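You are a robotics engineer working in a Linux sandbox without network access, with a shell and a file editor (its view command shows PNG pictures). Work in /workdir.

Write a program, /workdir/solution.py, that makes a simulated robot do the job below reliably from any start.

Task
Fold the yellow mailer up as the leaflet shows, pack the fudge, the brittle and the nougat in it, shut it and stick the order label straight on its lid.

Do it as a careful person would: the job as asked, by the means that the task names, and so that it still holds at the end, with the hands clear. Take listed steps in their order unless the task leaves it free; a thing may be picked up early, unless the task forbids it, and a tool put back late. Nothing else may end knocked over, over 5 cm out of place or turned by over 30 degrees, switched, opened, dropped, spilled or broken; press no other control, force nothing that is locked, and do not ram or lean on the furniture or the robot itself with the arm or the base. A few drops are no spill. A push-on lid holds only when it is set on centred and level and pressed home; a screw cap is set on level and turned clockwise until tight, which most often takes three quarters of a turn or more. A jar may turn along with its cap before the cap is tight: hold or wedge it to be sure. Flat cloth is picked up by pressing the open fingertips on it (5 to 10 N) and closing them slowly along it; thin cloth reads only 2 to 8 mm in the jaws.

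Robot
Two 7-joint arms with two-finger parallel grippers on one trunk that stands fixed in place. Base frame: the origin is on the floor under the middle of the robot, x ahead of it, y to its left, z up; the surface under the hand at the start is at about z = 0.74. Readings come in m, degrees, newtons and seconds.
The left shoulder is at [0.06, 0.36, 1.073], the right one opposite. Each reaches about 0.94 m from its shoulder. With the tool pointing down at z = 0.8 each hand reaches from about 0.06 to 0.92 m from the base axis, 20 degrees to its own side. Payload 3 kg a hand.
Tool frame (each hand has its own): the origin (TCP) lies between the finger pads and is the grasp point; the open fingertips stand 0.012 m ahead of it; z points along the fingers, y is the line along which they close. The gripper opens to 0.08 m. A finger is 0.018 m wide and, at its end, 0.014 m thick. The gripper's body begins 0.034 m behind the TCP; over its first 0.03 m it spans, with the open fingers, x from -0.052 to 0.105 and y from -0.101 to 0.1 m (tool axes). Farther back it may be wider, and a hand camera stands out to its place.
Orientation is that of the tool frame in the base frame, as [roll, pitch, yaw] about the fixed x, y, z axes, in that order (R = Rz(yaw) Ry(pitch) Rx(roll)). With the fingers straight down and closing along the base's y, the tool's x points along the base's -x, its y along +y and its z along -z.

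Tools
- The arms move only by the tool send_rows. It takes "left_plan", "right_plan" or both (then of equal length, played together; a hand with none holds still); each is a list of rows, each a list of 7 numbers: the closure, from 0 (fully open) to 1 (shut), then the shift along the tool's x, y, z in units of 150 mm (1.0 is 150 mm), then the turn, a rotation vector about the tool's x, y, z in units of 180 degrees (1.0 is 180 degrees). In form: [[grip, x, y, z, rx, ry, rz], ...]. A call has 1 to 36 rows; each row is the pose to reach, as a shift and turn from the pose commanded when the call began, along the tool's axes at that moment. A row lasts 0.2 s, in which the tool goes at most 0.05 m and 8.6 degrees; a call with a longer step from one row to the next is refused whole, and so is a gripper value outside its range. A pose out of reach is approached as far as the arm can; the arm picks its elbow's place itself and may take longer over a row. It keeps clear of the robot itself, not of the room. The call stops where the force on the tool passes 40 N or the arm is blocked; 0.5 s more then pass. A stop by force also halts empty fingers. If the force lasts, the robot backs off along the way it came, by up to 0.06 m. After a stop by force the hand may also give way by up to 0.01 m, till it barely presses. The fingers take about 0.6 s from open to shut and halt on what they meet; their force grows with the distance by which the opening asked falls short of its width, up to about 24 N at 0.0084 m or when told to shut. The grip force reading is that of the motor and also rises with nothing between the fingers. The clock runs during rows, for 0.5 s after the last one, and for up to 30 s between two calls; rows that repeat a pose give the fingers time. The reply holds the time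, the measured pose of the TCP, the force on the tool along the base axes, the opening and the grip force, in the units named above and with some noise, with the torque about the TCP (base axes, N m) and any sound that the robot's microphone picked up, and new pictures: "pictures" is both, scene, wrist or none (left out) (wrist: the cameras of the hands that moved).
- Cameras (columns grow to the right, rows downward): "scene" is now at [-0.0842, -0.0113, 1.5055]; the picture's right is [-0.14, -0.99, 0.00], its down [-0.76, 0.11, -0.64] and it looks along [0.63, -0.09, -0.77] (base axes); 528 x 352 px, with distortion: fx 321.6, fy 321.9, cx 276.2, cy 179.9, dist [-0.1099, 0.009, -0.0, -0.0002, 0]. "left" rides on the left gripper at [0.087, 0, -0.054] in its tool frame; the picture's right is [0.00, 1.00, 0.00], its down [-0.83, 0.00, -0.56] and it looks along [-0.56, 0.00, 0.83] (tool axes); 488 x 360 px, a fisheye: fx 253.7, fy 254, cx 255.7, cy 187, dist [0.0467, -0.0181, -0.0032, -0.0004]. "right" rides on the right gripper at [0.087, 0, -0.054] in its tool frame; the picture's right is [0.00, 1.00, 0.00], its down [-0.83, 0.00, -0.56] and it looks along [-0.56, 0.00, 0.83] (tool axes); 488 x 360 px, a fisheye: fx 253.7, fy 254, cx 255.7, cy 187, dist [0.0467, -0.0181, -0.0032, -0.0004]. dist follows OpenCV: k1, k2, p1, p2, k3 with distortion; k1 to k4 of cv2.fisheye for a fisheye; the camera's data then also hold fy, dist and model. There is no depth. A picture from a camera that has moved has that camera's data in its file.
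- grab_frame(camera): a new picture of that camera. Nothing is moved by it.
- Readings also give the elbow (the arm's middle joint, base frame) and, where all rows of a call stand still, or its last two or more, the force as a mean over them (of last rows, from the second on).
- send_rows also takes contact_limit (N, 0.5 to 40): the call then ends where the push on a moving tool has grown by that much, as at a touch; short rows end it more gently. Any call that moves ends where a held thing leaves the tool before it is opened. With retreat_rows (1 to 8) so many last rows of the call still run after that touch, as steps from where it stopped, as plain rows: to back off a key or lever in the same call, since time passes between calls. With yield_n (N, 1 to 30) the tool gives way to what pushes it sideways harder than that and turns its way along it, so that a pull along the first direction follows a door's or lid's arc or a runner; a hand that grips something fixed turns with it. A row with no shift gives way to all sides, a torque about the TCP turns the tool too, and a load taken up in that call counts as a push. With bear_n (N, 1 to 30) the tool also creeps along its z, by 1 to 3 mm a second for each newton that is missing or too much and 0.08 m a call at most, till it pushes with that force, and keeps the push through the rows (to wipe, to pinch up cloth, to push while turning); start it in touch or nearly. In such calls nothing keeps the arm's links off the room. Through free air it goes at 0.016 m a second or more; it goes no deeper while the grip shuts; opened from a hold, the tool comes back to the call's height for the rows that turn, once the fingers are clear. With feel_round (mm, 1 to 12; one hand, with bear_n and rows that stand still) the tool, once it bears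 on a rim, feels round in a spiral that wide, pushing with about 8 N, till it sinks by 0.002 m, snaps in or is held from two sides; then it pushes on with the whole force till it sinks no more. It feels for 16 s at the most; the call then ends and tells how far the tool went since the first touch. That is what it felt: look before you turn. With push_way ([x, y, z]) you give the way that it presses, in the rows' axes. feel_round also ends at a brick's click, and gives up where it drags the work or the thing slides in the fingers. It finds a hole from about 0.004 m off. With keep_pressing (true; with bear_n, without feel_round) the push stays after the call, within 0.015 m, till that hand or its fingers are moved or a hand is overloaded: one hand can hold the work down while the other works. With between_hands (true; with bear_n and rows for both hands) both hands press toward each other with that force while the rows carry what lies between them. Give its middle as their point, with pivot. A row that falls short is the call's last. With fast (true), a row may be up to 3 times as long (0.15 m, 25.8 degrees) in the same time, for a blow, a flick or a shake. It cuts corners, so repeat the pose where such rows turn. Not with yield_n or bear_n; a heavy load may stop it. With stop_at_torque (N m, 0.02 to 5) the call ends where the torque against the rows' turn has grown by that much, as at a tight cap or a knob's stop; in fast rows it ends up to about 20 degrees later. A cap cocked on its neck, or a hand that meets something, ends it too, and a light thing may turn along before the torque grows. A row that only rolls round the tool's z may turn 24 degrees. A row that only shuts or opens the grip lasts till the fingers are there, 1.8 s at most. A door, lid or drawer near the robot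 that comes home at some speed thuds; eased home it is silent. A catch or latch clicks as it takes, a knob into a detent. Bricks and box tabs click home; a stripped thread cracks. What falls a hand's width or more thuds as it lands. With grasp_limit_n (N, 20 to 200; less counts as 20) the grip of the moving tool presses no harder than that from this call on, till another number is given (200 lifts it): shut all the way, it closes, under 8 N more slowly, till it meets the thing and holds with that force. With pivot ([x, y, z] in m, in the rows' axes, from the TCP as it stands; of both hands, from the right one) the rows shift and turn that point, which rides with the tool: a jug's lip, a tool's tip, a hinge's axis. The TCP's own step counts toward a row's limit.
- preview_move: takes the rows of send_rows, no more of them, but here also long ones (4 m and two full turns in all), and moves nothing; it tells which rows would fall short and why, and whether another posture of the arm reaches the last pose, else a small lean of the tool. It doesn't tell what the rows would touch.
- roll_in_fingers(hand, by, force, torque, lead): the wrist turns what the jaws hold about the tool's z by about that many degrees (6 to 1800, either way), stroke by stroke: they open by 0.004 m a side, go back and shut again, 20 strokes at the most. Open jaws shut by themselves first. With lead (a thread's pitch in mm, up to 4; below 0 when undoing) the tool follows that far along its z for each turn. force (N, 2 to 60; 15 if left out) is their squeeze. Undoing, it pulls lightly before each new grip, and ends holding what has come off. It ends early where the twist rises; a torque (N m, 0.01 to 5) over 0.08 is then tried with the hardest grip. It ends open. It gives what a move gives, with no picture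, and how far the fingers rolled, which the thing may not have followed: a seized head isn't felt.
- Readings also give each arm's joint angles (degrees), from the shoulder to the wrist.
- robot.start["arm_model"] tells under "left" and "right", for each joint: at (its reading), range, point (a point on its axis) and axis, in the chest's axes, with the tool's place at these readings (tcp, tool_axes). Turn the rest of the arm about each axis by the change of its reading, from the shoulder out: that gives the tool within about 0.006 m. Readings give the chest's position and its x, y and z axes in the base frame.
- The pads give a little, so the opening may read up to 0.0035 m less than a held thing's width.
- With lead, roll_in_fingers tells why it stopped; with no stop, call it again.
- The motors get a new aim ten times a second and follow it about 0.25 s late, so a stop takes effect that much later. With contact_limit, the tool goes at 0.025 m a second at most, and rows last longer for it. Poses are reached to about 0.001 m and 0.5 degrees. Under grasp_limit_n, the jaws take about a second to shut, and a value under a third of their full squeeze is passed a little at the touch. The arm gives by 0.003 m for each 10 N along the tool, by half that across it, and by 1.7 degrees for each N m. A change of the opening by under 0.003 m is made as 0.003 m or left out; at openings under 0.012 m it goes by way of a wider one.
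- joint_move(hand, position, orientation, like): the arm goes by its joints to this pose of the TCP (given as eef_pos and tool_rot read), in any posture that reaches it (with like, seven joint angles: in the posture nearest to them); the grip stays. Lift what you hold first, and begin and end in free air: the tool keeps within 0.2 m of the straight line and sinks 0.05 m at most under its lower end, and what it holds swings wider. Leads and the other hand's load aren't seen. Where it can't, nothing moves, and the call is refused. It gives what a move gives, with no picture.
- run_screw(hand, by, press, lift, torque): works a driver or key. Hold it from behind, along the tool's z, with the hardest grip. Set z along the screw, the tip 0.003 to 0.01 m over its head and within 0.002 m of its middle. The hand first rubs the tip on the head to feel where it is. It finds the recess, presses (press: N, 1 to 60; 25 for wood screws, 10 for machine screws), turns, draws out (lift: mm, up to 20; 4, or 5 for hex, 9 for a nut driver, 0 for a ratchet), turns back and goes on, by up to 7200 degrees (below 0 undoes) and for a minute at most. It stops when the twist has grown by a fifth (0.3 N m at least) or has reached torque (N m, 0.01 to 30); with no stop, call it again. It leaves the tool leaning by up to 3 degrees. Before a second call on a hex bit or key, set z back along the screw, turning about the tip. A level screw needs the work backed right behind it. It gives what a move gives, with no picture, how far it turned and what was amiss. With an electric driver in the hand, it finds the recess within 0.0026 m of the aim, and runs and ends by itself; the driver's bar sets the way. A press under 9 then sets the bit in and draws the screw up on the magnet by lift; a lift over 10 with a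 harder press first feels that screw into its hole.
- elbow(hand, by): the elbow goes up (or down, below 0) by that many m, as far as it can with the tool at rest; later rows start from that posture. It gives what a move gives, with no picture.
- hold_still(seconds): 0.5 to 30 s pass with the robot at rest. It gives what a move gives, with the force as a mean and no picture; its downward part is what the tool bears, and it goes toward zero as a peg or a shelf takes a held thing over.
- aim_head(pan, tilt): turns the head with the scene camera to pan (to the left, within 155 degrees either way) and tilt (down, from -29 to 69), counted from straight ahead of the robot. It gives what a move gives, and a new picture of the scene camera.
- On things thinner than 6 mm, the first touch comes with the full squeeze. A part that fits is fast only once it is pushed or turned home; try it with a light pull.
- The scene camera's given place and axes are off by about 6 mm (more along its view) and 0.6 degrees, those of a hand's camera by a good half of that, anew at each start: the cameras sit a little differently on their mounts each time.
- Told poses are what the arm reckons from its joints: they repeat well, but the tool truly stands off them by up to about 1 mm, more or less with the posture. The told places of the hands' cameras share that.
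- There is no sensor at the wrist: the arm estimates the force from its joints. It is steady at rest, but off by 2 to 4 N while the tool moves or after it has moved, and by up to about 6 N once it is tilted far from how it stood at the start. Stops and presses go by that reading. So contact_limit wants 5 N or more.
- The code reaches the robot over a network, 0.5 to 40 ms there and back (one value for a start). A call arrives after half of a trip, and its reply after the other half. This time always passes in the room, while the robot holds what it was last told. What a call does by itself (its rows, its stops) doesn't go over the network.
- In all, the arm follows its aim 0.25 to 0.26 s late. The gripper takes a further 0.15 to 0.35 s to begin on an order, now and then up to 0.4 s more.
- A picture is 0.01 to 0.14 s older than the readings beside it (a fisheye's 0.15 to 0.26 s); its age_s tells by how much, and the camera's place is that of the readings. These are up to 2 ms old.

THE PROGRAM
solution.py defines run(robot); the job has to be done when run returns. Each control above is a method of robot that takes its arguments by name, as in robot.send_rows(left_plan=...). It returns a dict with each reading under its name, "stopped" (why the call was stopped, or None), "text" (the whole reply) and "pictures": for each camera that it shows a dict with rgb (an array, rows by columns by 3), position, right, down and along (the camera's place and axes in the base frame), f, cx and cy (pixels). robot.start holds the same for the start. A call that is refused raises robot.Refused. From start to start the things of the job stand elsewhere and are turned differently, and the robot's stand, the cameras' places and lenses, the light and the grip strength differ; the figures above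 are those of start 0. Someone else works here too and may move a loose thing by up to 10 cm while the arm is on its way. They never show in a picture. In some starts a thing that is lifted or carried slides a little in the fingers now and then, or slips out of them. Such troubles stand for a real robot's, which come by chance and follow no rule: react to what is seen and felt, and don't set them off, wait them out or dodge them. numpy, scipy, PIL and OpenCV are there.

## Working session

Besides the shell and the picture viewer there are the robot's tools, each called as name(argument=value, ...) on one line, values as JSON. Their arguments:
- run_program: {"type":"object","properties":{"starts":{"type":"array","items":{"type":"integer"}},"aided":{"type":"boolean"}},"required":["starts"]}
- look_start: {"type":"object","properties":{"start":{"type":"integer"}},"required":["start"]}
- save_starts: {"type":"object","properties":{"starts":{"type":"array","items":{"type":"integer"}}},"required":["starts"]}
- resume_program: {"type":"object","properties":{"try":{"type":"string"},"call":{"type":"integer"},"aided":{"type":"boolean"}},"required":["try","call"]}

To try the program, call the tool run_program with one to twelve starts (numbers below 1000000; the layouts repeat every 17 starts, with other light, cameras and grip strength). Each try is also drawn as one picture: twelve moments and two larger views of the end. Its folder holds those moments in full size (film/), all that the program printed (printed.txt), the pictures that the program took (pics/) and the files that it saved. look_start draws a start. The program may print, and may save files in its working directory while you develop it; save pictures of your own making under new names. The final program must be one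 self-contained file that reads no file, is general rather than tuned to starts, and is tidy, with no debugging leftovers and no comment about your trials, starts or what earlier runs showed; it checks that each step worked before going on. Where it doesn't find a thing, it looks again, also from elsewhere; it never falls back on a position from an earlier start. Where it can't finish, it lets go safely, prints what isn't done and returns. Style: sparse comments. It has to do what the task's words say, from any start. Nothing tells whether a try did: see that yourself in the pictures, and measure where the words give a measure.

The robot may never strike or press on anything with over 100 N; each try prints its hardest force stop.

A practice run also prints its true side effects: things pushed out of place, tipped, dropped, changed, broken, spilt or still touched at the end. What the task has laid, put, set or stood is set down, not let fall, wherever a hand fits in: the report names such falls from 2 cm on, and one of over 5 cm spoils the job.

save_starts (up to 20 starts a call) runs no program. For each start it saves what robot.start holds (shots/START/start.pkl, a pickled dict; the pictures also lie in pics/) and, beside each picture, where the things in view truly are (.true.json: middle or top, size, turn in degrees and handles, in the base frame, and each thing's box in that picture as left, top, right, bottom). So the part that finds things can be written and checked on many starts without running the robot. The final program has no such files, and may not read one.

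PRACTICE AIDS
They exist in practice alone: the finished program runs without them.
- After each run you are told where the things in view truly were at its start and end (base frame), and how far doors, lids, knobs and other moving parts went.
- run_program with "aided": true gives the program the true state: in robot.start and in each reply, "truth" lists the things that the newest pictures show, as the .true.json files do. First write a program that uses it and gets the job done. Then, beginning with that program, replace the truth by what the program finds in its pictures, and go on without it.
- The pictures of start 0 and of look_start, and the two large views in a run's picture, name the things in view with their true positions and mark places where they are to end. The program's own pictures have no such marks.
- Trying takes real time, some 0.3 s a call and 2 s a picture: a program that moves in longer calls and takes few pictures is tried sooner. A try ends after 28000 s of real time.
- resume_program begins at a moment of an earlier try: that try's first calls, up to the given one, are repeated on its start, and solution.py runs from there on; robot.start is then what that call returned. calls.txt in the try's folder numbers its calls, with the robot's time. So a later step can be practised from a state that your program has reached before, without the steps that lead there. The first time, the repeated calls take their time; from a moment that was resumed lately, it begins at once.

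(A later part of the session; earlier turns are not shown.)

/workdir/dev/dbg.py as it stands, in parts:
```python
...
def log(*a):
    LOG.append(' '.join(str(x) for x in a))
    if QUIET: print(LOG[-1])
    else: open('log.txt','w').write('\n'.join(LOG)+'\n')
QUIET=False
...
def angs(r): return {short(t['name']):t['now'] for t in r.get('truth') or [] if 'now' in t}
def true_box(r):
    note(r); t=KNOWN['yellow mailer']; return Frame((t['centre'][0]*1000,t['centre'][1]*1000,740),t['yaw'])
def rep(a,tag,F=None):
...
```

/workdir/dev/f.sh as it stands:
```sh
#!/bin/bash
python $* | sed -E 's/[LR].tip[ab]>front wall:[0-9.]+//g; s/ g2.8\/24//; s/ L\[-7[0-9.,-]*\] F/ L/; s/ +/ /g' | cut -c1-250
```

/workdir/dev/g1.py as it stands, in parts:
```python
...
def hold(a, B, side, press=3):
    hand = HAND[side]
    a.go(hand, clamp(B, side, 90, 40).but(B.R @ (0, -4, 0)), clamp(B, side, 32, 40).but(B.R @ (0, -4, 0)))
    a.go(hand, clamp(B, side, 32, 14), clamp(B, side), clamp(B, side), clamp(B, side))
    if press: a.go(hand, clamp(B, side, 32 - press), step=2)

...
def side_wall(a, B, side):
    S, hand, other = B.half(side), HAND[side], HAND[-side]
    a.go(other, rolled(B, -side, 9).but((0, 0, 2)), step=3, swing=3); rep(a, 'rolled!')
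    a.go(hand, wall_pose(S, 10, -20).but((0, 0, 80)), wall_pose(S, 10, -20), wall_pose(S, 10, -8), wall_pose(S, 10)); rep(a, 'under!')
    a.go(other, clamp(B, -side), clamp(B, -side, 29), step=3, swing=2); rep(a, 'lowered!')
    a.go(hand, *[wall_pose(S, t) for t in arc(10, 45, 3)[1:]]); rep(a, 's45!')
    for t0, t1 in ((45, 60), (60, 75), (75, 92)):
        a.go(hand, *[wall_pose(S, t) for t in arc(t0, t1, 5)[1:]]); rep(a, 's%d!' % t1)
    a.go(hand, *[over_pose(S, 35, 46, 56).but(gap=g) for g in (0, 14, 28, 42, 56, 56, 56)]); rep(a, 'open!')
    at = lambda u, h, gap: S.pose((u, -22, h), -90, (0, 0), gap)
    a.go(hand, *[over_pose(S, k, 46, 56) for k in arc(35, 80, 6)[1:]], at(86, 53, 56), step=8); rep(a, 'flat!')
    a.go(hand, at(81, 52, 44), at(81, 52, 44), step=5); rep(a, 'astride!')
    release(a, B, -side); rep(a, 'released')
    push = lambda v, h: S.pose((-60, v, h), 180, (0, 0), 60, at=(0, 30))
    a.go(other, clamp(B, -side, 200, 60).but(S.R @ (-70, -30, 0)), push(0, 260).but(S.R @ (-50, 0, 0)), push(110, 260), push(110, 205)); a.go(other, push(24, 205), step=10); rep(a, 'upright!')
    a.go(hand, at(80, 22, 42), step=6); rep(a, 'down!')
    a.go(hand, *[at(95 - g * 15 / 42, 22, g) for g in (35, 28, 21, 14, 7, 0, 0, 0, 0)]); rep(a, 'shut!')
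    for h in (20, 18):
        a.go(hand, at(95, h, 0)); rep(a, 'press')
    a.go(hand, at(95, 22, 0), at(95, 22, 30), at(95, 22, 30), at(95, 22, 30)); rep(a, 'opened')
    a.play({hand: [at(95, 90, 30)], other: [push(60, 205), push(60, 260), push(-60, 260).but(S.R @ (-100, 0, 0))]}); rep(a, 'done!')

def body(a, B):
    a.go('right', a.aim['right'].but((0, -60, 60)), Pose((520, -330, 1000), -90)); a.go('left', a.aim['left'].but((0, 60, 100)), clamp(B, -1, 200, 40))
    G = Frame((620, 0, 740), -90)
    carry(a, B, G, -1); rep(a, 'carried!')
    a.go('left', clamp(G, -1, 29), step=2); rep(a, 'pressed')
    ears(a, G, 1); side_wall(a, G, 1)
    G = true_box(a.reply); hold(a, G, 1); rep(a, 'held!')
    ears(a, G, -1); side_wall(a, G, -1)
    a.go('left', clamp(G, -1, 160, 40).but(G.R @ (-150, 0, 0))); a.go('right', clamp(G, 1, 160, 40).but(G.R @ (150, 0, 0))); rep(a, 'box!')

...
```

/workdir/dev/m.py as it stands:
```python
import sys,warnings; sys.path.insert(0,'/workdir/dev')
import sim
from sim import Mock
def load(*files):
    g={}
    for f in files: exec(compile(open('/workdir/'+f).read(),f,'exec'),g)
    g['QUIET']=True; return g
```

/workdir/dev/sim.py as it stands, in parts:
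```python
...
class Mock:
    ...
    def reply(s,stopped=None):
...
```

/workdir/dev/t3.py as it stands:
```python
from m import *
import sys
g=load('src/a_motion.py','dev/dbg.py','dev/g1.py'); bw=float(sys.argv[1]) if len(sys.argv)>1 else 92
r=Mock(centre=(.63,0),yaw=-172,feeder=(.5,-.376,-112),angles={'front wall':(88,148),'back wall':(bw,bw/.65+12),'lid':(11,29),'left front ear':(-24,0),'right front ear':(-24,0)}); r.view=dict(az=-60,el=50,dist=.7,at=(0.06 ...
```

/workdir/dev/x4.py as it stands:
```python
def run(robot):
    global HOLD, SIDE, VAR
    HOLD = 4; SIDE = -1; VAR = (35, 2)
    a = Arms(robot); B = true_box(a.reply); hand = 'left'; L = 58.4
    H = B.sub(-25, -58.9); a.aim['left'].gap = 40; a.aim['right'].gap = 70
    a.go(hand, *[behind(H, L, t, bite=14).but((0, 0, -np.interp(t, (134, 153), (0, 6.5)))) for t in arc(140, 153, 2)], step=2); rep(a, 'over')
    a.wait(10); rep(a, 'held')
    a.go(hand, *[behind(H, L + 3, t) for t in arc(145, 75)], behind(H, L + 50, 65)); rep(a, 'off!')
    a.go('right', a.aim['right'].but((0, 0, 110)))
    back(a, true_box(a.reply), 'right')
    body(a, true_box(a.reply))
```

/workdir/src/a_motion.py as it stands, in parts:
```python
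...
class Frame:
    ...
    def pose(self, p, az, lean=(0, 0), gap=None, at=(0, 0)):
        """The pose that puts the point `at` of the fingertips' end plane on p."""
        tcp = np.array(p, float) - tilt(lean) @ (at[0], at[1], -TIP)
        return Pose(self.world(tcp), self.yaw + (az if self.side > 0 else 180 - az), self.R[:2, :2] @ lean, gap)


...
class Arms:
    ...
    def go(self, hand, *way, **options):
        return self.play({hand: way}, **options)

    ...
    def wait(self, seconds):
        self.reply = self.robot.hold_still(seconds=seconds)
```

```bash
cd /workdir; sed -i 's/push(110, 260), push(110, 205))/push(150, 260), push(150, 200))/; s/a.go(other, push(24, 205), step=10)/a.go(other, push(100, 203), push(24, 205), step=12)/' dev/g1.py; cd dev; timeout 550 ./f.sh t3.py 78 | tail -42 | head -30
```

```text
s92! 58.9 fw=90 bw=69 l=10 lfe=-24 rfe=89 rbe=88 row=86 rwt=7 riw=4.7 [620,2,741 y-90.0 t0] L[-3.1,-0.3,7.1] R[112.4,-21.9,116.9] F[0.6,-0.0,0.5] g0.0/22 
open! 60.8 fw=90 bw=70 l=10 lfe=-24 rfe=90 rbe=92 row=91 rwt=19 riw=15 [620,2,741 y-90.0 t0] L[-2.9,-0.7,7.6] R[112.8,-21.9,117.2] F[2.0,-0.2,0.1] g55.7/1 
flat! 63.5 fw=90 bw=72 l=10 lfe=-24 rfe=90 rbe=97 row=91 rwt=44 riw=65 [620,2,741 y-90.0 t0] L[-3.0,-0.4,7.1] R[87.8,-21.9,66.6] F[0.6,-0.1,3.4] g55.9/0 GAP 20 box/body
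astride! 64.6 fw=90 bw=72 l=10 lfe=-24 rfe=89 rbe=92 row=88 rwt=40 riw=74 [620,2,741 y-90.0 t0] L[-2.9,-0.3,7.1] R[82.5,-22.0,65.2] F[0.1,-0.3,2.4] g44.0/0 GAP 14 box/body
released 66.1 fw=85 bw=72 l=10 lfe=-24 rfe=89 rbe=93 row=88 rwt=39 riw=74 [620,1,741 y-89.9 t0] L[0.0,0.0,0.0] g30.0/0 R[81.9,-22.2,65.1] F[0.2,-0.2,2.2] g44.0/0 GAP 12 box/body
upright! 71.9 fw=85 bw=88 l=15 tf=-0.7 lfe=-24 rfe=89 rbe=89 row=87 rwt=41 riw=73 [618,1,741 y-87.8 t0] R[81.0,-22.8,64.7] F[0.1,0.1,1.3] g44.3/1 R.arm6>tuck flap:1.7
down! 73.6 fw=85 bw=88 l=14 lfe=-24 rfe=89 rbe=89 row=89 rwt=45 riw=97 [618,1,741 y-87.6 t0] R[79.9,-23.0,34.7] F[0.1,-0.0,1.4] g42.2/1 R.arm6>tuck flap:2.6
shut! 75.9 fw=82 bw=89 l=15 tf=-0.7 lfe=-24 rfe=90 rbe=89 row=90 rwt=52 riw=128 [621,1,742 y-89.6 t0] R[95.7,-23.6,34.6] F[1.0,-0.0,0.6] g7.5/24 R.arm6>tuck flap:5.7 R.tipa>right inner wall:26.8 R.tipb>right outer wall:26.4
press 76.6 fw=82 bw=89 l=16 lfe=-24 rfe=90 rbe=90 row=91 rwt=50 riw=129 [621,1,742 y-89.6 t0] R[95.3,-23.8,33.5] F[-0.6,-0.4,-1.0] g8.3/24 R.arm6>tuck flap:4.4 R.tipb>right outer wall:30.5 R.tipa>right inner wall:27.7
press 77.3 fw=82 bw=89 l=16 lfe=-24 rfe=90 rbe=89 row=90 rwt=52 riw=128 [622,1,741 y-89.6 t0] R[95.4,-24.1,32.0] F[-2.1,-2.2,4.5] g7.8/24 R.arm6>tuck flap:1.1 R.tipb>right outer wall:31.1 R.tipa>right inner wall:33.3
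opened 78.6 fw=82 bw=90 l=14 lfe=-24 rfe=89 rbe=89 row=89 rwt=43 riw=116 [621,-4,741 y-88.6 t0] R[90.4,-25.1,34.5] F[-1.0,0.2,0.8] g30.2/1 R.arm6>tuck flap:4.0 R.tipb>right outer wall:27.6 R.tipa>right inner wall:24.4
done! 80.7 fw=84 bw=80 l=10 lfe=-24 low=2.4 rfe=89 rbe=89 row=88 rwt=38 riw=109 [606,-12,781 y-92.7 t32] R[82.9,-4.0,102.1] F[0.2,0.1,-0.3] g30.5/1 
held! 86.3 fw=85 bw=72 l=10 lfe=-24 rfe=85 rbe=74 row=54 rwt=29 riw=82 [569,26,741 y-71.8 t0] R[96.7,-56.7,80.6] F[0.0,0.1,0.2] g0.0/22 force R.tipb>right inner wall:48.8
be! 88.4 fw=85 bw=64 l=17 lfe=-24 llw=3.4 rfe=84 rbe=73 row=57 rwt=28 riw=79 [570,26,742 y-72.2 t0] L[-115.9,130.0,89.8] F[-0.5,1.3,5.1] g78.0/0 R[95.9,-57.1,82.1] F[0.1,-0.1,0.2] g0.0/22 force L.box>left lid wing:56.7
be0! 89.0 fw=84 bw=62 l=20 lfe=-24 llw=5 rfe=84 rbe=73 row=56 rwt=28 riw=79 [570,25,742 y-72.2 t0] L[-114.8,128.2,88.6] F[-1.2,1.5,5.9] g78.0/0 R[94.7,-57.3,83.6] F[0.1,0.1,0.1] g0.0/22 force L.box>left lid wing:42.4
be45! 89.7 fw=84 bw=54 l=33 lfe=-24 llw=14 rfe=84 rbe=81 row=60 rwt=26 riw=76 [571,22,742 y-72.3 t0] L[-115.9,120.2,84.0] F[-1.3,1.3,5.7] g78.0/0 R[91.5,-57.6,86.0] F[0.2,-0.0,0.6] g0.0/22 force L.box>left lid wing:56.7 R.tipa>right inner wall:11.3 R
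be90! 90.6 fw=84 bw=50 l=36 lfe=-24 llw=41 rfe=84 rbe=84 row=62 rwt=26 riw=74 [572,17,742 y-72.9 t0] L[-115.1,105.5,81.8] F[-2.3,0.7,4.8] g63.0/0 R[86.4,-56.9,88.2] F[0.2,-0.2,0.7] g0.0/22 force L.box>left lid wing:39.7
be135! 94.5 fw=84 bw=72 l=15 lfe=-24 llw=46 rfe=84 rbe=73 row=50 rwt=26 riw=74 [599,-91,741 y-90.0 t0] L[-135.0,31.4,49.7] F[-0.3,0.0,-0.1] g28.0/0 R[-8.9,-55.6,87.9] F[0.0,0.0,0.0] g0.0/22 L.box>left lid wing:15.0 L.body>left lid wing:1.1 GAP 12 bod
be off! 100.2 fw=84 bw=73 l=15 lfe=-24 llw=39 rfe=84 rbe=74 row=50 rwt=26 riw=74 [599,-92,742 y-90.1 t0] L[-184.1,1.7,99.3] F[0.0,0.0,0.0] g52.0/0 R[-9.3,-55.8,87.9] F[0.0,0.0,0.0] g0.0/22 L.box>left lid wing:0.3 GAP 15 body/box
fe! 103.1 fw=84 bw=72 l=15 lfe=-24 llw=39 rfe=84 rbe=74 row=50 rwt=26 riw=74 [599,-92,742 y-90.1 t0] L[-188.5,-122.8,46.5] F[0.0,0.0,0.0] g76.0/0 R[-9.3,-55.8,87.9] F[0.0,0.0,0.0] g0.0/22 
fe90! 106.4 fw=84 bw=72 l=15 lfe=-24 llw=39 rfe=84 rbe=74 row=50 rwt=26 riw=74 [599,-92,741 y-90.1 t0] L[-186.2,-61.9,46.6] F[0.0,0.0,0.0] g76.0/0 R[-9.3,-55.8,87.9] F[0.0,0.0,0.0] g0.0/22 
fe145! 108.1 fw=84 bw=72 l=15 lfe=-24 llw=39 rfe=84 rbe=74 row=50 rwt=26 riw=74 [599,-92,741 y-90.1 t0] L[-158.5,-66.2,46.5] F[0.0,0.0,0.0] g76.0/0 R[-9.3,-55.8,87.9] F[0.0,0.0,0.0] g0.0/22 
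fe off! 113.4 fw=84 bw=72 l=15 lfe=-24 llw=39 rfe=84 rbe=74 row=50 rwt=26 riw=74 [599,-92,741 y-90.1 t0] L[-201.8,-71.5,106.7] F[0.0,0.0,0.0] g76.0/0 R[-9.3,-55.8,87.9] F[0.0,0.0,0.0] g0.0/22 
rolled! 116.1 fw=83 bw=73 l=15 lfe=-24 llw=39 rfe=84 rbe=74 row=50 rwt=26 riw=73 [599,-92,741 y-90.1 t0] L[-201.9,-71.5,106.7] F[0.0,0.0,0.0] g76.0/0 R[-4.8,-57.7,73.4] F[0.3,-0.0,0.7] g0.0/22 force 
under! 118.2 fw=83 bw=73 l=15 lfe=-24 llw=39 rfe=84 rbe=74 row=50 rwt=26 riw=73 [599,-92,741 y-90.1 t0] L[-305.1,11.9,16.5] F[0.0,0.0,0.0] g0.0/22 R[-4.8,-57.8,73.4] F[0.1,-0.0,0.5] g0.0/22 
lowered! 119.9 fw=83 bw=73 l=15 lfe=-24 llw=39 rfe=84 rbe=74 row=50 rwt=26 riw=73 [599,-92,741 y-90.1 t0] L[-305.1,11.9,16.5] F[0.0,0.0,0.0] g0.0/22 R[-5.9,-58.6,72.9] F[-0.0,0.0,0.5] g0.0/22 force 
s45! 122.8 fw=83 bw=72 l=15 lfe=-24 llw=39 rfe=84 rbe=74 row=50 rwt=26 riw=73 [599,-92,741 y-90.1 t0] L[-274.8,10.5,77.0] F[0.0,0.0,0.0] g0.0/22 R[-5.8,-58.6,72.9] F[0.1,-0.0,0.6] g0.0/22 
s60! 124.5 fw=83 bw=72 l=15 lfe=-24 llw=39 rfe=84 rbe=74 row=50 rwt=26 riw=73 [599,-92,741 y-90.1 t0] L[-253.1,4.1,96.1] F[0.0,0.0,0.0] g0.0/22 R[-5.8,-58.6,72.9] F[0.1,-0.0,0.6] g0.0/22 
s75! 126.2 fw=83 bw=72 l=15 lfe=-24 llw=39 rfe=84 rbe=74 row=50 rwt=26 riw=73 [599,-92,741 y-90.1 t0] L[-222.6,-2.7,110.8] F[0.0,0.0,0.0] g0.0/22 R[-5.8,-58.6,72.9] F[0.1,-0.0,0.6] g0.0/22 
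s92! 127.5 fw=83 bw=72 l=15 lfe=-24 llw=39 rfe=84 rbe=74 row=50 rwt=26 riw=73 [599,-92,741 y-90.1 t0] L[-190.6,-10.3,116.8] F[0.0,0.0,0.0] g0.0/22 R[-5.8,-58.6,72.9] F[0.1,-0.0,0.6] g0.0/22 
```

```bash
cd /workdir; python - <<'E'
s=open('dev/g1.py').read()
s=s.replace("    G = true_box(a.reply); hold(a, G, 1); rep(a, 'held!')","    if angs(a.reply).get('riw', 99) < 80 or angs(a.reply).get('row', 99) < 80 or QUIET: return\n    G = true_box(a.reply); hold(a, G, 1); rep(a, 'held!')")
s=s.replace("push(24, 205), step=12)","push(30, 205), step=12)")
s=s.replace("at = lambda u, h, gap: S.pose((u, -22, h), -90, (0, 0), gap)","at = lambda u, h, gap: S.pose((u, -22, h), -90, (0, -5 * (h < 53)), gap)")
s=s.replace("""    a.go(hand, at(95, 22, 0), at(95, 22, 30), at(95, 22, 30), at(95, 22, 30)); rep(a, 'opened')""","""    a.go(hand, at(95, 22, 0), at(92, 22, 14), at(90, 22, 24), at(90, 22, 24), at(90, 22, 24)); rep(a, 'opened')
    a.go(hand, at(85, 22, 50), at(85, 22, 50), at(85, 22, 50)); rep(a, 'opened')""")
s=s.replace("hand: [at(95, 90, 30)]","hand: [at(85, 90, 50)]")
open('dev/g1.py','w').write(s)
E
cat src/a_motion.py dev/dbg.py dev/f4.py dev/g1.py dev/x4.py > solution.py; grep -n "^def run" solution.py
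```

```text
237:def run(robot):
344:def run(robot):
346:def run(robot):
```

resume_program(try="030_start9", call=12, aided=true)

```text
start 9: the program ran to its end; ended at 190 s after 70 calls; force stops 1, the hardest at 40 N; side effects: none; picture: runs/036_start9/film.png
truly, at the start (base frame, m): yellow mailer middle [0.629, -0.001, 0.741], turned -172.0 degrees; fudge middle [0.499, 0.239, 0.748], turned 129.0 degrees; yellow mailer inside top [0.629, -0.005, 0.743], turned -172.0 degrees; brittle middle [0.656, 0.316, 0.748], turned -70.0 degrees; nougat middle [0.496, 0.387, 0.748], turned 102.0 degrees; order label middle [0.46, -0.359, 0.815], turned -112.0 degrees; yellow mailer right back ear middle [0.522, -0.105, 0.741], turned to 0.0 degrees (shut 90.0, open 0.0); yellow mailer right lid wing middle [0.547, -0.192, 0.741], turned to 0.0 degrees (shut 90.0, open 0.0); yellow mailer right outer wall middle [0.502, -0.02, 0.741], turned to -0.0 degrees (shut 90.0, open 0.0); yellow mailer back wall middle [0.642, -0.089, 0.741], turned to -0.0 degrees (shut 90.0, open 0.0); yellow mailer right wall top middle [0.469, -0.025, 0.741], turned to 0.0 degrees (shut 90.0, open 0.0); yellow mailer right inner wall middle [0.437, -0.029, 0.741], turned to 0.0 degrees (shut 90.0, open 0.0); yellow mailer lid middle [0.654, -0.175, 0.741], turned to -0.0 degrees (shut 90.0, open 0.0); yellow mailer right front ear middle [0.496, 0.068, 0.741], turned to -0.0 degrees (shut 90.0, open 0.0); yellow mailer tuck flap middle [0.666, -0.257, 0.741], turned to -0.0 degrees (shut 90.0, open 0.0); yellow mailer front wall middle [0.616, 0.086, 0.741], turned to 0.0 degrees (shut 90.0, open 0.0)
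truly, at the end (base frame, m): yellow mailer middle [0.618, 0.013, 0.742], turned -91.0 degrees; fudge middle [0.499, 0.239, 0.748], turned 129.0 degrees; yellow mailer inside top [0.622, 0.013, 0.743], turned -91.0 degrees; brittle middle [0.656, 0.316, 0.748], turned -70.0 degrees; nougat middle [0.496, 0.387, 0.748], turned 102.0 degrees; order label middle [0.46, -0.36, 0.815], turned -112.0 degrees; yellow mailer right inner wall middle [0.616, -0.093, 0.806], turned to 45.5 degrees (shut 90.0, open 0.0); yellow mailer right wall top middle [0.615, -0.121, 0.791], turned to 58.6 degrees (shut 90.0, open 0.0); yellow mailer right front ear middle [0.583, -0.083, 0.77], turned to 86.8 degrees (shut 90.0, open 0.0); yellow mailer right outer wall middle [0.615, -0.104, 0.765], turned to 51.5 degrees (shut 90.0, open 0.0); yellow mailer front wall middle [0.559, 0.014, 0.771], turned to 89.9 degrees (shut 90.0, open 0.0); yellow mailer back wall middle [0.707, 0.011, 0.742], turned to -0.0 degrees (shut 90.0, open 0.0); yellow mailer right lid wing middle [0.792, -0.1, 0.742], turned to 0.0 degrees (shut 90.0, open 0.0); yellow mailer left front ear middle [0.547, 0.131, 0.77], turned to -34.2 degrees (shut 90.0, open 0.0); yellow mailer lid middle [0.794, 0.008, 0.742], turned to 0.0 degrees (shut 90.0, open 0.0); yellow mailer left outer wall middle [0.622, 0.141, 0.742], turned to 0.3 degrees (shut 90.0, open 0.0)
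truly, parts that move: yellow mailer right back ear turns from 90 (shut) to 0 (open) degrees: 0 at the start, 0 to 0 on the way, 0 at the end; yellow mailer right lid wing turns from 90 (shut) to 0 (open) degrees: 0 at the start, 0 to 0 on the way, 0 at the end; yellow mailer right outer wall turns from 90 (shut) to 0 (open) degrees: -0 at the start, -0 to 90.5 on the way, 51.5 at the end; yellow mailer back wall turns from 90 (shut) to 0 (open) degrees: -0 at the start, -0 to -0 on the way, -0 at the end; yellow mailer right wall top turns from 90 (shut) to 0 (open) degrees: 0 at the start, 0 to 99.6 on the way, 58.6 at the end; yellow mailer right inner wall turns from 90 (shut) to 0 (open) degrees: 0 at the start, 0 to 84.4 on the way, 45.5 at the end; yellow mailer lid turns from 90 (shut) to 0 (open) degrees: -0 at the start, -0 to -0 on the way, 0 at the end; yellow mailer right front ear turns from 90 (shut) to 0 (open) degrees: -0 at the start, -63.9 to 148.2 on the way, 86.8 at the end
```

```bash
cd /workdir; ./lg 9 | cut -c1-230
```

```text
/workdir/runs/036_start9
over 27.8 fw=155 lfe=-58 rfe=-58 [631,-6,741 y-172.0 t0]  L[0.6,-1.3,16.7] R[1.0,4.1,12.5]  
held 38.3 fw=156 lfe=-62 rfe=-64 [631,-6,741 y-172.0 t0]  L[0.1,-0.4,15.6] R[0.8,4.2,12.5]  
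off! 41.3 fw=93 lfe=-34 rfe=-36 [631,-6,741 y-172.0 t0]  L[-2.6,0.2,0.0] R[1.8,4.1,13.1]  
touch 46.8 fw=93 rfe=-36 lfe=-34 [630,-6,742 y-172.0 t0]  L[-1.2,0.3,1.5] R[6.0,16.3,17.7]  
hold 48.7 fw=93 rfe=-36 lfe=-34 [631,-6,741 y-172.0 t0]  L[3.3,-5.1,22.6] R[2.8,14.6,15.8]  
pre 49.4 fw=93 rfe=-36 lfe=-34 [631,-6,741 y-172.0 t0]  L[3.5,-5.3,22.9] R[0.6,13.8,15.3]  
c18! 50.3 fw=93 rfe=-36 lfe=-34 [631,-5,741 y-172.0 t0]  L[-2.1,-2.0,3.7] R[0.3,0.1,0.6] stopped in row 3 (left hand): the force on the tool passed i 
c36! 53.9 fw=93 rfe=-36 lfe=-34 [631,-5,741 y-172.0 t0]  L[-2.4,-1.1,4.0] R[0.1,1.3,-0.7]  
let go! 57.5 fw=93 rfe=-36 lfe=-34 [631,-5,741 y-172.0 t0]  L[-1.9,-1.1,4.4] R[1.1,0.8,0.4]  
in! 59.9 fw=93 rfe=-36 lfe=-34 [631,-5,741 y-172.0 t0]  L[-2.1,-0.7,4.1] R[1.4,1.0,0.9]  
b30! 63.0 fw=93 rfe=-36 lfe=-34 [631,-5,741 y-172.0 t0]  L[-2.5,-0.9,3.5] R[0.9,-0.9,-1.1]  
b45! 64.5 fw=93 rfe=-36 lfe=-34 [631,-5,741 y-172.0 t0]  L[-1.8,-0.9,4.2] R[-0.2,-0.7,-1.4]  
b60! 66.0 fw=93 rfe=-36 lfe=-34 [631,-5,741 y-172.0 t0]  L[-2.3,-0.5,3.7] R[0.1,-0.8,-0.8]  
b84! 67.7 fw=93 rfe=-36 lfe=-34 [631,-5,741 y-172.0 t0]  L[-2.0,-0.8,4.2]  
rest! 72.7 fw=93 rfe=-36 lfe=-34 [631,-5,741 y-172.0 t0]  L[-1.5,-1.8,4.9] R[0.0,-1.2,0.4]  
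side! 78.5 rfe=-36 fw=93 [631,-5,742 y-172.0 t0]  L[0.9,-3.9,13.4] R[-0.4,0.1,0.2]  
b60! 80.4 rfe=-36 fw=93 [631,-5,742 y-172.0 t0]  L[0.8,-3.5,13.0] R[-0.3,0.7,-1.4]  
b90! 82.1 rfe=-36 fw=93 [631,-5,742 y-172.0 t0]  L[0.8,-2.9,12.3]  
b125! 84.0 rfe=-36 fw=93 lfe=-34 [631,-5,742 y-172.0 t0]  L[0.6,-3.4,13.1] R[0.5,-1.1,0.0]  
b155! 85.7 fw=93 rfe=-36 lfe=-34 [631,-5,742 y-172.0 t0]  L[0.9,-3.6,13.2] R[0.0,0.3,0.2]  
held 90.2 fw=93 rfe=-36 lfe=-34 [631,-5,742 y-172.0 t0]  L[0.7,-3.5,13.0] R[-0.0,0.5,-0.1]  
off! 94.6 rfe=-36 fw=93 [631,-5,742 y-172.0 t0]  L[0.7,-3.3,13.1] R[0.3,1.2,-0.2]  
end! 101.2 rfe=-36 [631,-5,742 y-172.0 t0]  L[-0.4,0.2,0.9] R[0.7,1.4,-0.5]  
pinched! 113.8 lfe=-34 fw=90 rfe=-36 [631,-5,742 y-172.0 t0]  L[-2.0,-0.0,0.1]  
carried! 118.5 lfe=-34 fw=90 rfe=-36 [621,-1,742 y-90.0 t0]  L[-0.9,1.1,1.8]  
pressed 119.4 lfe=-34 fw=90 rfe=-36 [621,-2,742 y-90.0 t0]  L[-1.9,-0.6,8.3]  
be! 121.7 lfe=-34 fw=90 rfe=-36 [621,-2,742 y-90.0 t0]  L[-0.4,-0.1,8.3] R[0.0,0.0,0.9]  
be0! 123.0 lfe=-34 fw=90 rfe=-36 [621,-2,742 y-90.0 t0]  L[-0.9,0.2,8.0] R[0.5,1.8,-1.3]  
be45! 125.8 lfe=-34 rfe=-36 fw=90 [621,-2,742 y-90.0 t0]  L[-1.1,0.4,7.3] R[-0.5,-0.9,0.2]  
be90! 128.3 lfe=-34 fw=90 rfe=-36 [621,-2,742 y-90.0 t0]  L[-0.1,0.8,6.8] R[-2.4,1.9,1.0]  
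be135! 131.8 lfe=-34 fw=90 rfe=-36 [621,-2,742 y-90.0 t0]  L[-0.8,1.4,6.1] R[-0.1,1.5,-0.2]  
be off! 138.0 lfe=-34 fw=90 rfe=-36 [621,-2,742 y-90.0 t0]  L[-2.1,1.3,6.2] R[-0.1,1.6,-0.7]  
fe! 141.4 lfe=-34 rfe=-36 fw=90 [621,-2,742 y-90.0 t0]  L[-0.2,1.4,6.1] R[-1.1,-0.6,0.9]  
fe90! 144.7 lfe=-34 rfe=91 fw=90 [623,0,742 y-89.0 t0]  L[-1.1,2.4,6.6] R[4.3,0.0,-0.2]  
fe145! 146.4 rfe=148 lfe=-34 fw=90 [621,-2,742 y-90.0 t0]  L[-1.2,1.8,6.0] R[1.8,2.1,1.5]  
fe off! 152.2 lfe=-34 fw=90 rfe=83 [621,-2,742 y-90.0 t0]  L[-1.0,1.6,6.5] R[1.1,0.7,-0.3]  
rolled! 153.5 lfe=-34 rfe=83 fw=90 low=7 lwt=1.4 liw=0.8 lbe=4.4 [620,0,760 y-90.0 t9]  L[-0.6,1.5,1.1] R[1.2,0.6,-0.4]  
under! 155.6 lfe=-34 fw=90 low=6 lwt=1.5 liw=1.1 rfe=83 [621,0,760 y-90.0 t9]  L[-0.7,2.7,1.2] R[0.0,1.4,0.8]  
lowered! 157.3 riw=4.7 lfe=-34 rwt=5 fw=90 low=0.9 row=8 lwt=1.3 rfe=83 liw=1.1 [621,-1,742 y-90.0 t0]  L[-1.5,0.7,7.9] R[1.2,1.4,0.1]  
s45! 160.2 riw=10 lfe=-34 rwt=11 fw=90 low=0.9 row=34 lwt=1.3 rfe=84 liw=1.1 [622,-1,742 y-89.0 t0]  L[-1.1,1.4,7.4] R[2.5,-0.1,-0.4]  
s60! 162.0 riw=8 lfe=-34 rwt=9 fw=90 low=0.9 row=52 rfe=87 lwt=1.3 liw=1.1 [622,0,742 y-89.0 t0]  L[-1.8,0.7,7.8] R[2.3,-0.1,-1.0]  
s75! 163.7 riw=7 lfe=-34 rwt=8 fw=90 low=0.9 row=69 rfe=88 lwt=1.3 liw=1.1 [622,-1,742 y-90.0 t0]  L[-2.1,0.4,8.3] R[2.2,0.2,0.1]  
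s92! 165.0 riw=5 lfe=-34 rwt=6 fw=90 low=0.9 rfe=89 row=88 lwt=1.3 liw=1.1 lbe=1.4 [620,-2,742 y-90.0 t0]  L[-1.5,1.0,7.6] R[1.1,-0.1,1.0]  
open! 167.3 lfe=-34 riw=14 rwt=23 fw=90 rfe=90 row=90 low=0.9 lwt=1.3 liw=1.1 lbe=1.4 [621,-1,742 y-90.0 t0]  L[-2.9,1.6,7.2] R[3.0,1.3,-1.1]  
flat! 170.0 rwt=94 riw=10 rfe=90 row=90 lfe=-34 fw=90 low=0.9 lwt=1.3 liw=1.1 [621,-1,742 y-90.0 t0]  L[-2.7,1.7,7.5] R[1.3,0.1,1.8]  
astride! 171.1 rwt=98 riw=9 rfe=90 lfe=-34 row=89 fw=90 low=0.9 lwt=1.3 liw=1.1 [621,-1,742 y-90.0 t0]  L[-2.3,1.4,6.6] R[0.5,-0.0,2.1]  
released 173.0 rwt=98 riw=9 rfe=89 row=89 lfe=-34 fw=90 low=0.8 lwt=1.3 [621,-2,742 y-90.0 t0]  L[-0.6,0.9,-0.2] R[-0.2,0.1,0.8]  
upright! 178.6 rwt=98 riw=8 rfe=90 row=89 fw=90 lfe=-34 [620,-3,742 y-90.0 t0]  R[0.6,1.3,0.8]  
down! 181.0 rfe=90 riw=40 row=90 rwt=100 fw=90 lfe=-34 [621,-2,741 y-90.0 t0]  R[0.1,1.6,1.9]  
shut! 183.3 rfe=90 riw=83 row=90 rwt=83 fw=90 lfe=-34 [620,-5,742 y-90.0 t0]  R[-1.7,1.4,2.1]  
press 184.0 rfe=90 riw=84 row=90 rwt=82 fw=90 lfe=-34 [620,-5,741 y-90.0 t0]  R[0.6,-0.3,6.7]  
press 184.7 rfe=90 riw=84 row=90 rwt=81 fw=90 lfe=-34 [620,-5,741 y-90.0 t0]  R[1.8,-1.9,11.6]  
opened 186.2 rfe=90 riw=77 row=89 rwt=86 fw=90 lfe=-34 [621,-1,742 y-90.0 t0]  R[1.7,1.0,1.3]  
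opened 187.3 rfe=89 row=88 riw=64 rwt=82 fw=90 lfe=-34 [621,3,742 y-90.0 t0]  R[1.5,0.6,-0.2]  
done! 190.2 riw=46 rwt=59 rfe=87 row=52 fw=90 lfe=-34 [618,13,742 y-91.0 t0]  R[0.6,1.2,-0.1]  
```

View /workdir/runs/036_start9/film.png

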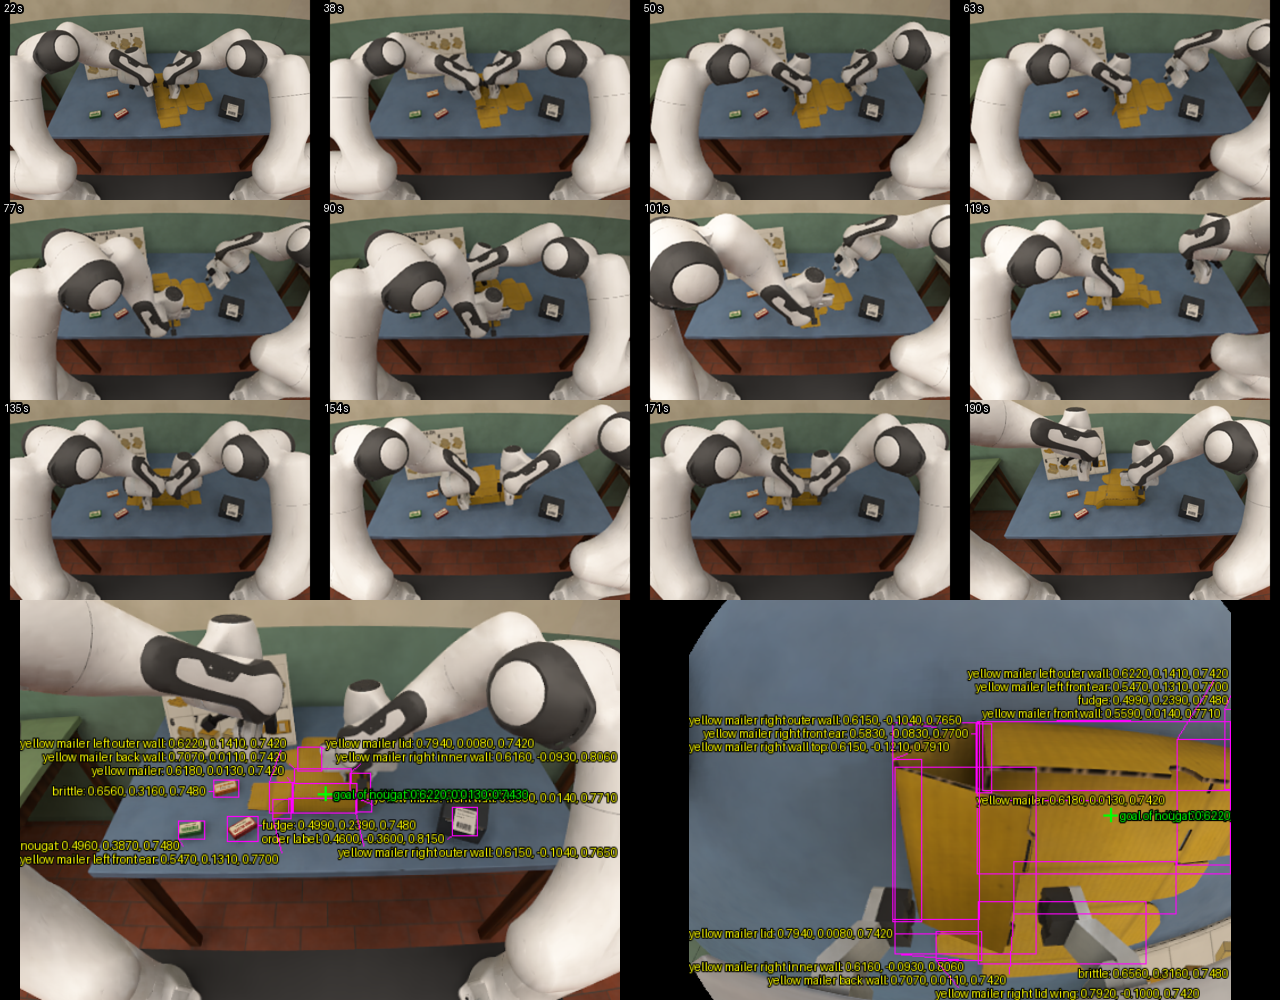

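```bash
cd /workdir; cat lg; tail -9 runs/036_start9/log.txt | cut -c1-260; sed -n 4,8p runs/036_start9/log.txt | cut -c1-260; tail -12 runs/036_start9/calls.txt | cut -c1-200
```

```text
#!/bin/bash
# lg START [p]: log of the latest run on that start (p: with hand positions)
d=$(ls -d /workdir/runs/*_start$1 | tail -1); echo $d
if [ "$2" = p ]; then cut -c1-230 $d/log.txt; else sed -E 's/ g[0-9.]+\/[0-9]+//g; s/ ([LR])\[[^]]*\] F/ \1/g' $d/log.txt | cut -c1-200; fi
released 173.0 rwt=98 riw=9 rfe=89 row=89 lfe=-34 fw=90 low=0.8 lwt=1.3 [621,-2,742 y-90.0 t0]  L[-77.0,-59.9,111.3] F[-0.6,0.9,-0.2] g29.8/0 R[79.3,-24.2,64.6] F[-0.2,0.1,0.8] g43.9/0  
upright! 178.6 rwt=98 riw=8 rfe=90 row=89 fw=90 lfe=-34 [620,-3,742 y-90.0 t0]  R[78.5,-23.4,64.3] F[0.6,1.3,0.8] g43.9/0  
down! 181.0 rfe=90 riw=40 row=90 rwt=100 fw=90 lfe=-34 [621,-2,741 y-90.0 t0]  R[78.6,-23.9,34.1] F[0.1,1.6,1.9] g42.0/3  
shut! 183.3 rfe=90 riw=83 row=90 rwt=83 fw=90 lfe=-34 [620,-5,742 y-90.0 t0]  R[90.5,-22.9,34.9] F[-1.7,1.4,2.1] g18.9/22  
press 184.0 rfe=90 riw=84 row=90 rwt=82 fw=90 lfe=-34 [620,-5,741 y-90.0 t0]  R[90.4,-22.9,34.8] F[0.6,-0.3,6.7] g18.9/22  
press 184.7 rfe=90 riw=84 row=90 rwt=81 fw=90 lfe=-34 [620,-5,741 y-90.0 t0]  R[90.4,-22.8,34.8] F[1.8,-1.9,11.6] g18.7/21  
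opened 186.2 rfe=90 riw=77 row=89 rwt=86 fw=90 lfe=-34 [621,-1,742 y-90.0 t0]  R[89.2,-24.2,33.9] F[1.7,1.0,1.3] g22.1/1  
opened 187.3 rfe=89 row=88 riw=64 rwt=82 fw=90 lfe=-34 [621,3,742 y-90.0 t0]  R[88.4,-24.2,33.9] F[1.5,0.6,-0.2] g50.0/0  
done! 190.2 riw=46 rwt=59 rfe=87 row=52 fw=90 lfe=-34 [618,13,742 y-91.0 t0]  R[99.0,-17.8,102.0] F[0.6,1.2,-0.1] g50.0/0  
touch 46.8 fw=93 rfe=-36 lfe=-34 [630,-6,742 y-172.0 t0]  L[1.5,-25.3,18.1] F[-1.2,0.3,1.5] g69.9/0 R[1.2,303.7,12.3] F[6.0,16.3,17.7] g0.0/22  
hold 48.7 fw=93 rfe=-36 lfe=-34 [631,-6,741 y-172.0 t0]  L[1.7,-25.2,15.0] F[3.3,-5.1,22.6] g69.7/0 R[1.6,302.2,12.2] F[2.8,14.6,15.8] g0.0/21  
pre 49.4 fw=93 rfe=-36 lfe=-34 [631,-6,741 y-172.0 t0]  L[1.7,-25.2,15.0] F[3.5,-5.3,22.9] g69.7/0 R[1.5,299.5,12.5] F[0.6,13.8,15.3] g0.0/21  
c18! 50.3 fw=93 rfe=-36 lfe=-34 [631,-5,741 y-172.0 t0]  L[1.3,-24.4,15.3] F[-2.1,-2.0,3.7] g70.1/0 R[1.1,298.3,12.3] F[0.3,0.1,0.6] g0.0/21 stopped in row 3 (left hand): the force on the tool passed i 
c36! 53.9 fw=93 rfe=-36 lfe=-34 [631,-5,741 y-172.0 t0]  L[1.3,-24.3,15.3] F[-2.4,-1.1,4.0] g69.9/0 R[1.3,251.7,142.5] F[0.1,1.3,-0.7] g0.0/21  
71 170.0 s send_rows
72 171.1 s send_rows
73 173.0 s send_rows
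74 175.9 s send_rows
75 178.6 s send_rows
76 181.0 s send_rows
77 183.3 s send_rows
78 184.0 s send_rows
79 184.7 s send_rows
80 186.2 s send_rows
81 187.3 s send_rows
82 190.2 s send_rows
```

```bash
cd /workdir; python - <<'E'
import json
for t in json.load(open('shots/9/pics/000_scene.true.json')) if True else []:
    if isinstance(t,dict) and ('wall' in t['name'] or 'mailer'==t['name'][-6:]): print({k:v for k,v in t.items() if k not in('box',)})
E
ls shots/9/pics; cat > dev/x5.py <<'E'
def run(robot):
    a = Arms(robot); S = true_box(a.reply); hand = 'right'; a.aim[hand].gap = 42; a.aim['left'].gap = 60
    at = lambda u, h, gap: S.pose((u, -22, h), -90, (0, 0), gap)
    rep(a, 'start')
    a.go(hand, at(78, 6, 42), step=6); rep(a, 'low')
    for g in (34, 28, 22, 16, 10, 0):
        a.go(hand, *[at(99.7 - max(g, 10) / 2, 6, g)] * 4); rep(a, 'g%d' % g); log(a.reply['text'][:300] if 'click' in a.reply['text'] else '')
    a.wait(5); rep(a, 'waited')
    for h in (9, 12, 6, 3):
        a.go(hand, *[at(94.7, h, 0)] * 3); rep(a, 'h%d' % h)
    a.go(hand, *[at(90, 6, 30)] * 4); rep(a, 'opened')
    a.go(hand, *[at(85, 6, 60)] * 4, at(85, 90, 60)); rep(a, 'up')
    robot.grab_frame(camera='right')
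E
cat src/a_motion.py dev/dbg.py dev/x5.py > solution.py
```

```text
000_left.json
000_left.png
000_left.true.json
000_right.json
000_right.png
000_right.true.json
000_scene.json
000_scene.png
000_scene.true.json
```

resume_program(try="036_start9", call=76, aided=true)

```text
start 9: the program ran to its end; ended at 204 s after 15 calls; force stops 1, the hardest at 40 N; side effects: sw box right side is still touched; sw box right inner is still touched; picture: runs/037_start9/film.png
truly, at the start (base frame, m): yellow mailer middle [0.629, -0.001, 0.741], turned -172.0 degrees; fudge middle [0.499, 0.239, 0.748], turned 129.0 degrees; yellow mailer inside top [0.629, -0.005, 0.743], turned -172.0 degrees; brittle middle [0.656, 0.316, 0.748], turned -70.0 degrees; nougat middle [0.496, 0.387, 0.748], turned 102.0 degrees; order label middle [0.46, -0.359, 0.815], turned -112.0 degrees; yellow mailer right back ear middle [0.522, -0.105, 0.741], turned to 0.0 degrees (shut 90.0, open 0.0); yellow mailer right lid wing middle [0.547, -0.192, 0.741], turned to 0.0 degrees (shut 90.0, open 0.0); yellow mailer right outer wall middle [0.502, -0.02, 0.741], turned to -0.0 degrees (shut 90.0, open 0.0); yellow mailer back wall middle [0.642, -0.089, 0.741], turned to -0.0 degrees (shut 90.0, open 0.0); yellow mailer right wall top middle [0.469, -0.025, 0.741], turned to 0.0 degrees (shut 90.0, open 0.0); yellow mailer right inner wall middle [0.437, -0.029, 0.741], turned to 0.0 degrees (shut 90.0, open 0.0); yellow mailer lid middle [0.654, -0.175, 0.741], turned to -0.0 degrees (shut 90.0, open 0.0); yellow mailer right front ear middle [0.496, 0.068, 0.741], turned to -0.0 degrees (shut 90.0, open 0.0); yellow mailer tuck flap middle [0.666, -0.257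, 0.741], turned to -0.0 degrees (shut 90.0, open 0.0); yellow mailer front wall middle [0.616, 0.086, 0.741], turned to 0.0 degrees (shut 90.0, open 0.0)
truly, at the end (base frame, m): yellow mailer middle [0.617, -0.018, 0.785], turned -88.0 degrees; fudge middle [0.499, 0.239, 0.748], turned 129.0 degrees; yellow mailer inside top [0.621, -0.017, 0.786], turned -88.0 degrees; brittle middle [0.656, 0.316, 0.748], turned -70.0 degrees; nougat middle [0.496, 0.387, 0.748], turned 102.0 degrees; order label middle [0.46, -0.36, 0.815], turned -112.0 degrees; yellow mailer right front ear middle [0.59, -0.108, 0.831], turned to 88.9 degrees (shut 90.0, open 0.0); yellow mailer right inner wall middle [0.625, -0.083, 0.847], turned to 47.0 degrees (shut 90.0, open 0.0); yellow mailer right outer wall middle [0.623, -0.115, 0.83], turned to 80.8 degrees (shut 90.0, open 0.0); yellow mailer right wall top middle [0.627, -0.112, 0.86], turned to 72.3 degrees (shut 90.0, open 0.0); yellow mailer front wall middle [0.562, -0.014, 0.821], turned to 89.9 degrees (shut 90.0, open 0.0); yellow mailer back wall middle [0.705, -0.017, 0.775], turned to 0.2 degrees (shut 90.0, open 0.0); yellow mailer left front ear middle [0.544, 0.101, 0.805], turned to -34.2 degrees (shut 90.0, open 0.0); yellow mailer left outer wall middle [0.613, 0.109, 0.766], turned to 0.1 degrees (shut 90.0, open 0.0); yellow mailer left wall top middle [0.612, 0.141, 0.762], turned to 0.8 degrees (shut 90.0, open 0.0); yellow mailer lid middle [0.791, -0.016, 0.765], turned to 0.1 degrees (shut 90.0, open 0.0)
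truly, parts that move: yellow mailer right back ear turns from 90 (shut) to 0 (open) degrees: 0 at the start, 0 to 9 on the way, 1.1 at the end; yellow mailer right lid wing turns from 90 (shut) to 0 (open) degrees: 0 at the start, 0 to 3.5 on the way, 1.3 at the end; yellow mailer right outer wall turns from 90 (shut) to 0 (open) degrees: -0 at the start, -0 to 90.5 on the way, 80.8 at the end; yellow mailer back wall turns from 90 (shut) to 0 (open) degrees: -0 at the start, -0 to 1.7 on the way, 0.2 at the end; yellow mailer right wall top turns from 90 (shut) to 0 (open) degrees: 0 at the start, 0 to 99.6 on the way, 72.3 at the end; yellow mailer right inner wall turns from 90 (shut) to 0 (open) degrees: 0 at the start, 0 to 64.1 on the way, 47 at the end; yellow mailer lid turns from 90 (shut) to 0 (open) degrees: -0 at the start, -0 to 0.1 on the way, 0.1 at the end; yellow mailer right front ear turns from 90 (shut) to 0 (open) degrees: -0 at the start, -63.9 to 148.2 on the way, 88.9 at the end
```

```bash
cd /workdir; ./lg 9 p | grep -v '^$'
```

```text
/workdir/runs/037_start9
start 181.0 rfe=90 riw=40 row=90 rwt=100 fw=90 lfe=-34 [621,-2,741 y-90.0 t0]  R[78.6,-23.7,34.1] F[0.1,1.6,1.9] g42.0/2  
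low 182.1 rfe=90 riw=46 row=90 rwt=99 fw=90 lfe=-34 [622,0,741 y-90.0 t0]  R[78.9,-24.1,27.4] F[3.7,-5.2,19.7] g41.6/1  
g34 183.9 rfe=90 riw=59 row=90 rwt=99 fw=90 rbe=7 bw=1.3 lfe=-34 low=-0.6 rlw=3.5 [624,3,755 y-90.0 t8]  R[87.2,-24.7,27.0] F[1.9,-3.6,20.4] g32.8/5  
g28 185.2 rfe=90 riw=60 row=90 rwt=99 fw=90 rbe=9 bw=1.6 lfe=-34 low=-0.6 lwt=0.9 [623,2,757 y-90.0 t9]  R[87.5,-23.6,26.8] F[-1.6,-3.0,20.1] g31.3/14  
g22 186.5 rfe=90 riw=61 row=89 rwt=99 fw=90 rbe=9 bw=1.7 lfe=-34 low=-0.6 lwt=0.9 [623,2,758 y-90.0 t9]  R[88.3,-23.5,26.6] F[-4.6,-2.1,18.5] g30.7/26  
g16 187.8 rfe=90 riw=62 row=89 rwt=98 fw=90 rbe=9 bw=1.7 lfe=-34 low=-0.6 lwt=0.9 [623,0,758 y-90.0 t10]  R[88.7,-23.3,26.8] F[-3.3,-2.3,19.0] g30.4/26  
g10 189.2 rfe=90 riw=62 row=89 rwt=98 fw=90 rbe=9 bw=1.7 lfe=-34 low=-0.6 lwt=0.9 [624,-2,758 y-90.0 t10]  R[89.4,-23.8,26.8] F[-4.1,-1.7,19.9] g30.2/26  
g0 190.4 rfe=90 riw=62 row=89 rwt=98 fw=90 rbe=9 bw=1.7 lfe=-34 low=-0.6 lwt=0.9 [624,-3,758 y-90.0 t10]  R[88.8,-23.8,26.9] F[-5.7,1.9,15.6] g30.2/25  
waited 196.0 rfe=90 riw=63 row=89 rwt=97 fw=90 rbe=9 bw=1.7 lfe=-34 low=-0.6 lwt=0.9 [624,-4,758 y-90.0 t10]  R[88.8,-23.8,27.0] F[-3.9,1.9,15.9] g30.0/24  
h9 197.1 rfe=90 riw=64 row=89 rwt=97 fw=90 rbe=9 bw=1.7 lfe=-34 low=-0.6 lwt=0.9 [624,-5,758 y-90.0 t10]  R[88.7,-24.2,26.8] F[-2.1,-0.8,12.0] g30.0/24  
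h12 198.2 rfe=90 riw=64 row=89 rwt=97 fw=90 rbe=9 bw=1.7 lfe=-34 low=-0.6 lwt=0.9 [623,-6,758 y-90.0 t9]  R[88.8,-23.6,27.2] F[-0.6,0.1,5.0] g29.8/24  
h6 199.3 rfe=90 riw=64 row=89 rwt=97 fw=90 rbe=9 bw=1.7 lfe=-34 low=-0.6 lwt=0.9 [623,-6,757 y-90.0 t9]  R[88.8,-23.6,27.1] F[0.6,-3.2,18.1] g29.8/24  
h3 200.4 rfe=90 riw=64 row=89 rwt=97 fw=90 rbe=8 bw=1.7 lfe=-34 low=-0.6 lwt=0.9 [623,-6,757 y-90.0 t9]  R[88.7,-23.4,27.1] F[1.5,-5.4,24.0] g29.8/24  
opened 202.2 rfe=90 riw=60 row=89 rwt=98 fw=90 rbe=6 bw=1.0 lfe=-34 low=-0.6 rlw=3.1 [624,-5,753 y-90.0 t7]  R[87.5,-24.0,26.7] F[4.2,-5.2,19.4] g31.7/7  
up 203.9 rfe=89 riw=47 row=81 rwt=72 fw=90 rbe=1.1 lfe=-34 rlw=1.3 [617,-18,785 y-88.0 t11]  R[67.8,-21.5,101.4] F[1.1,2.0,0.1] g60.9/4  
```

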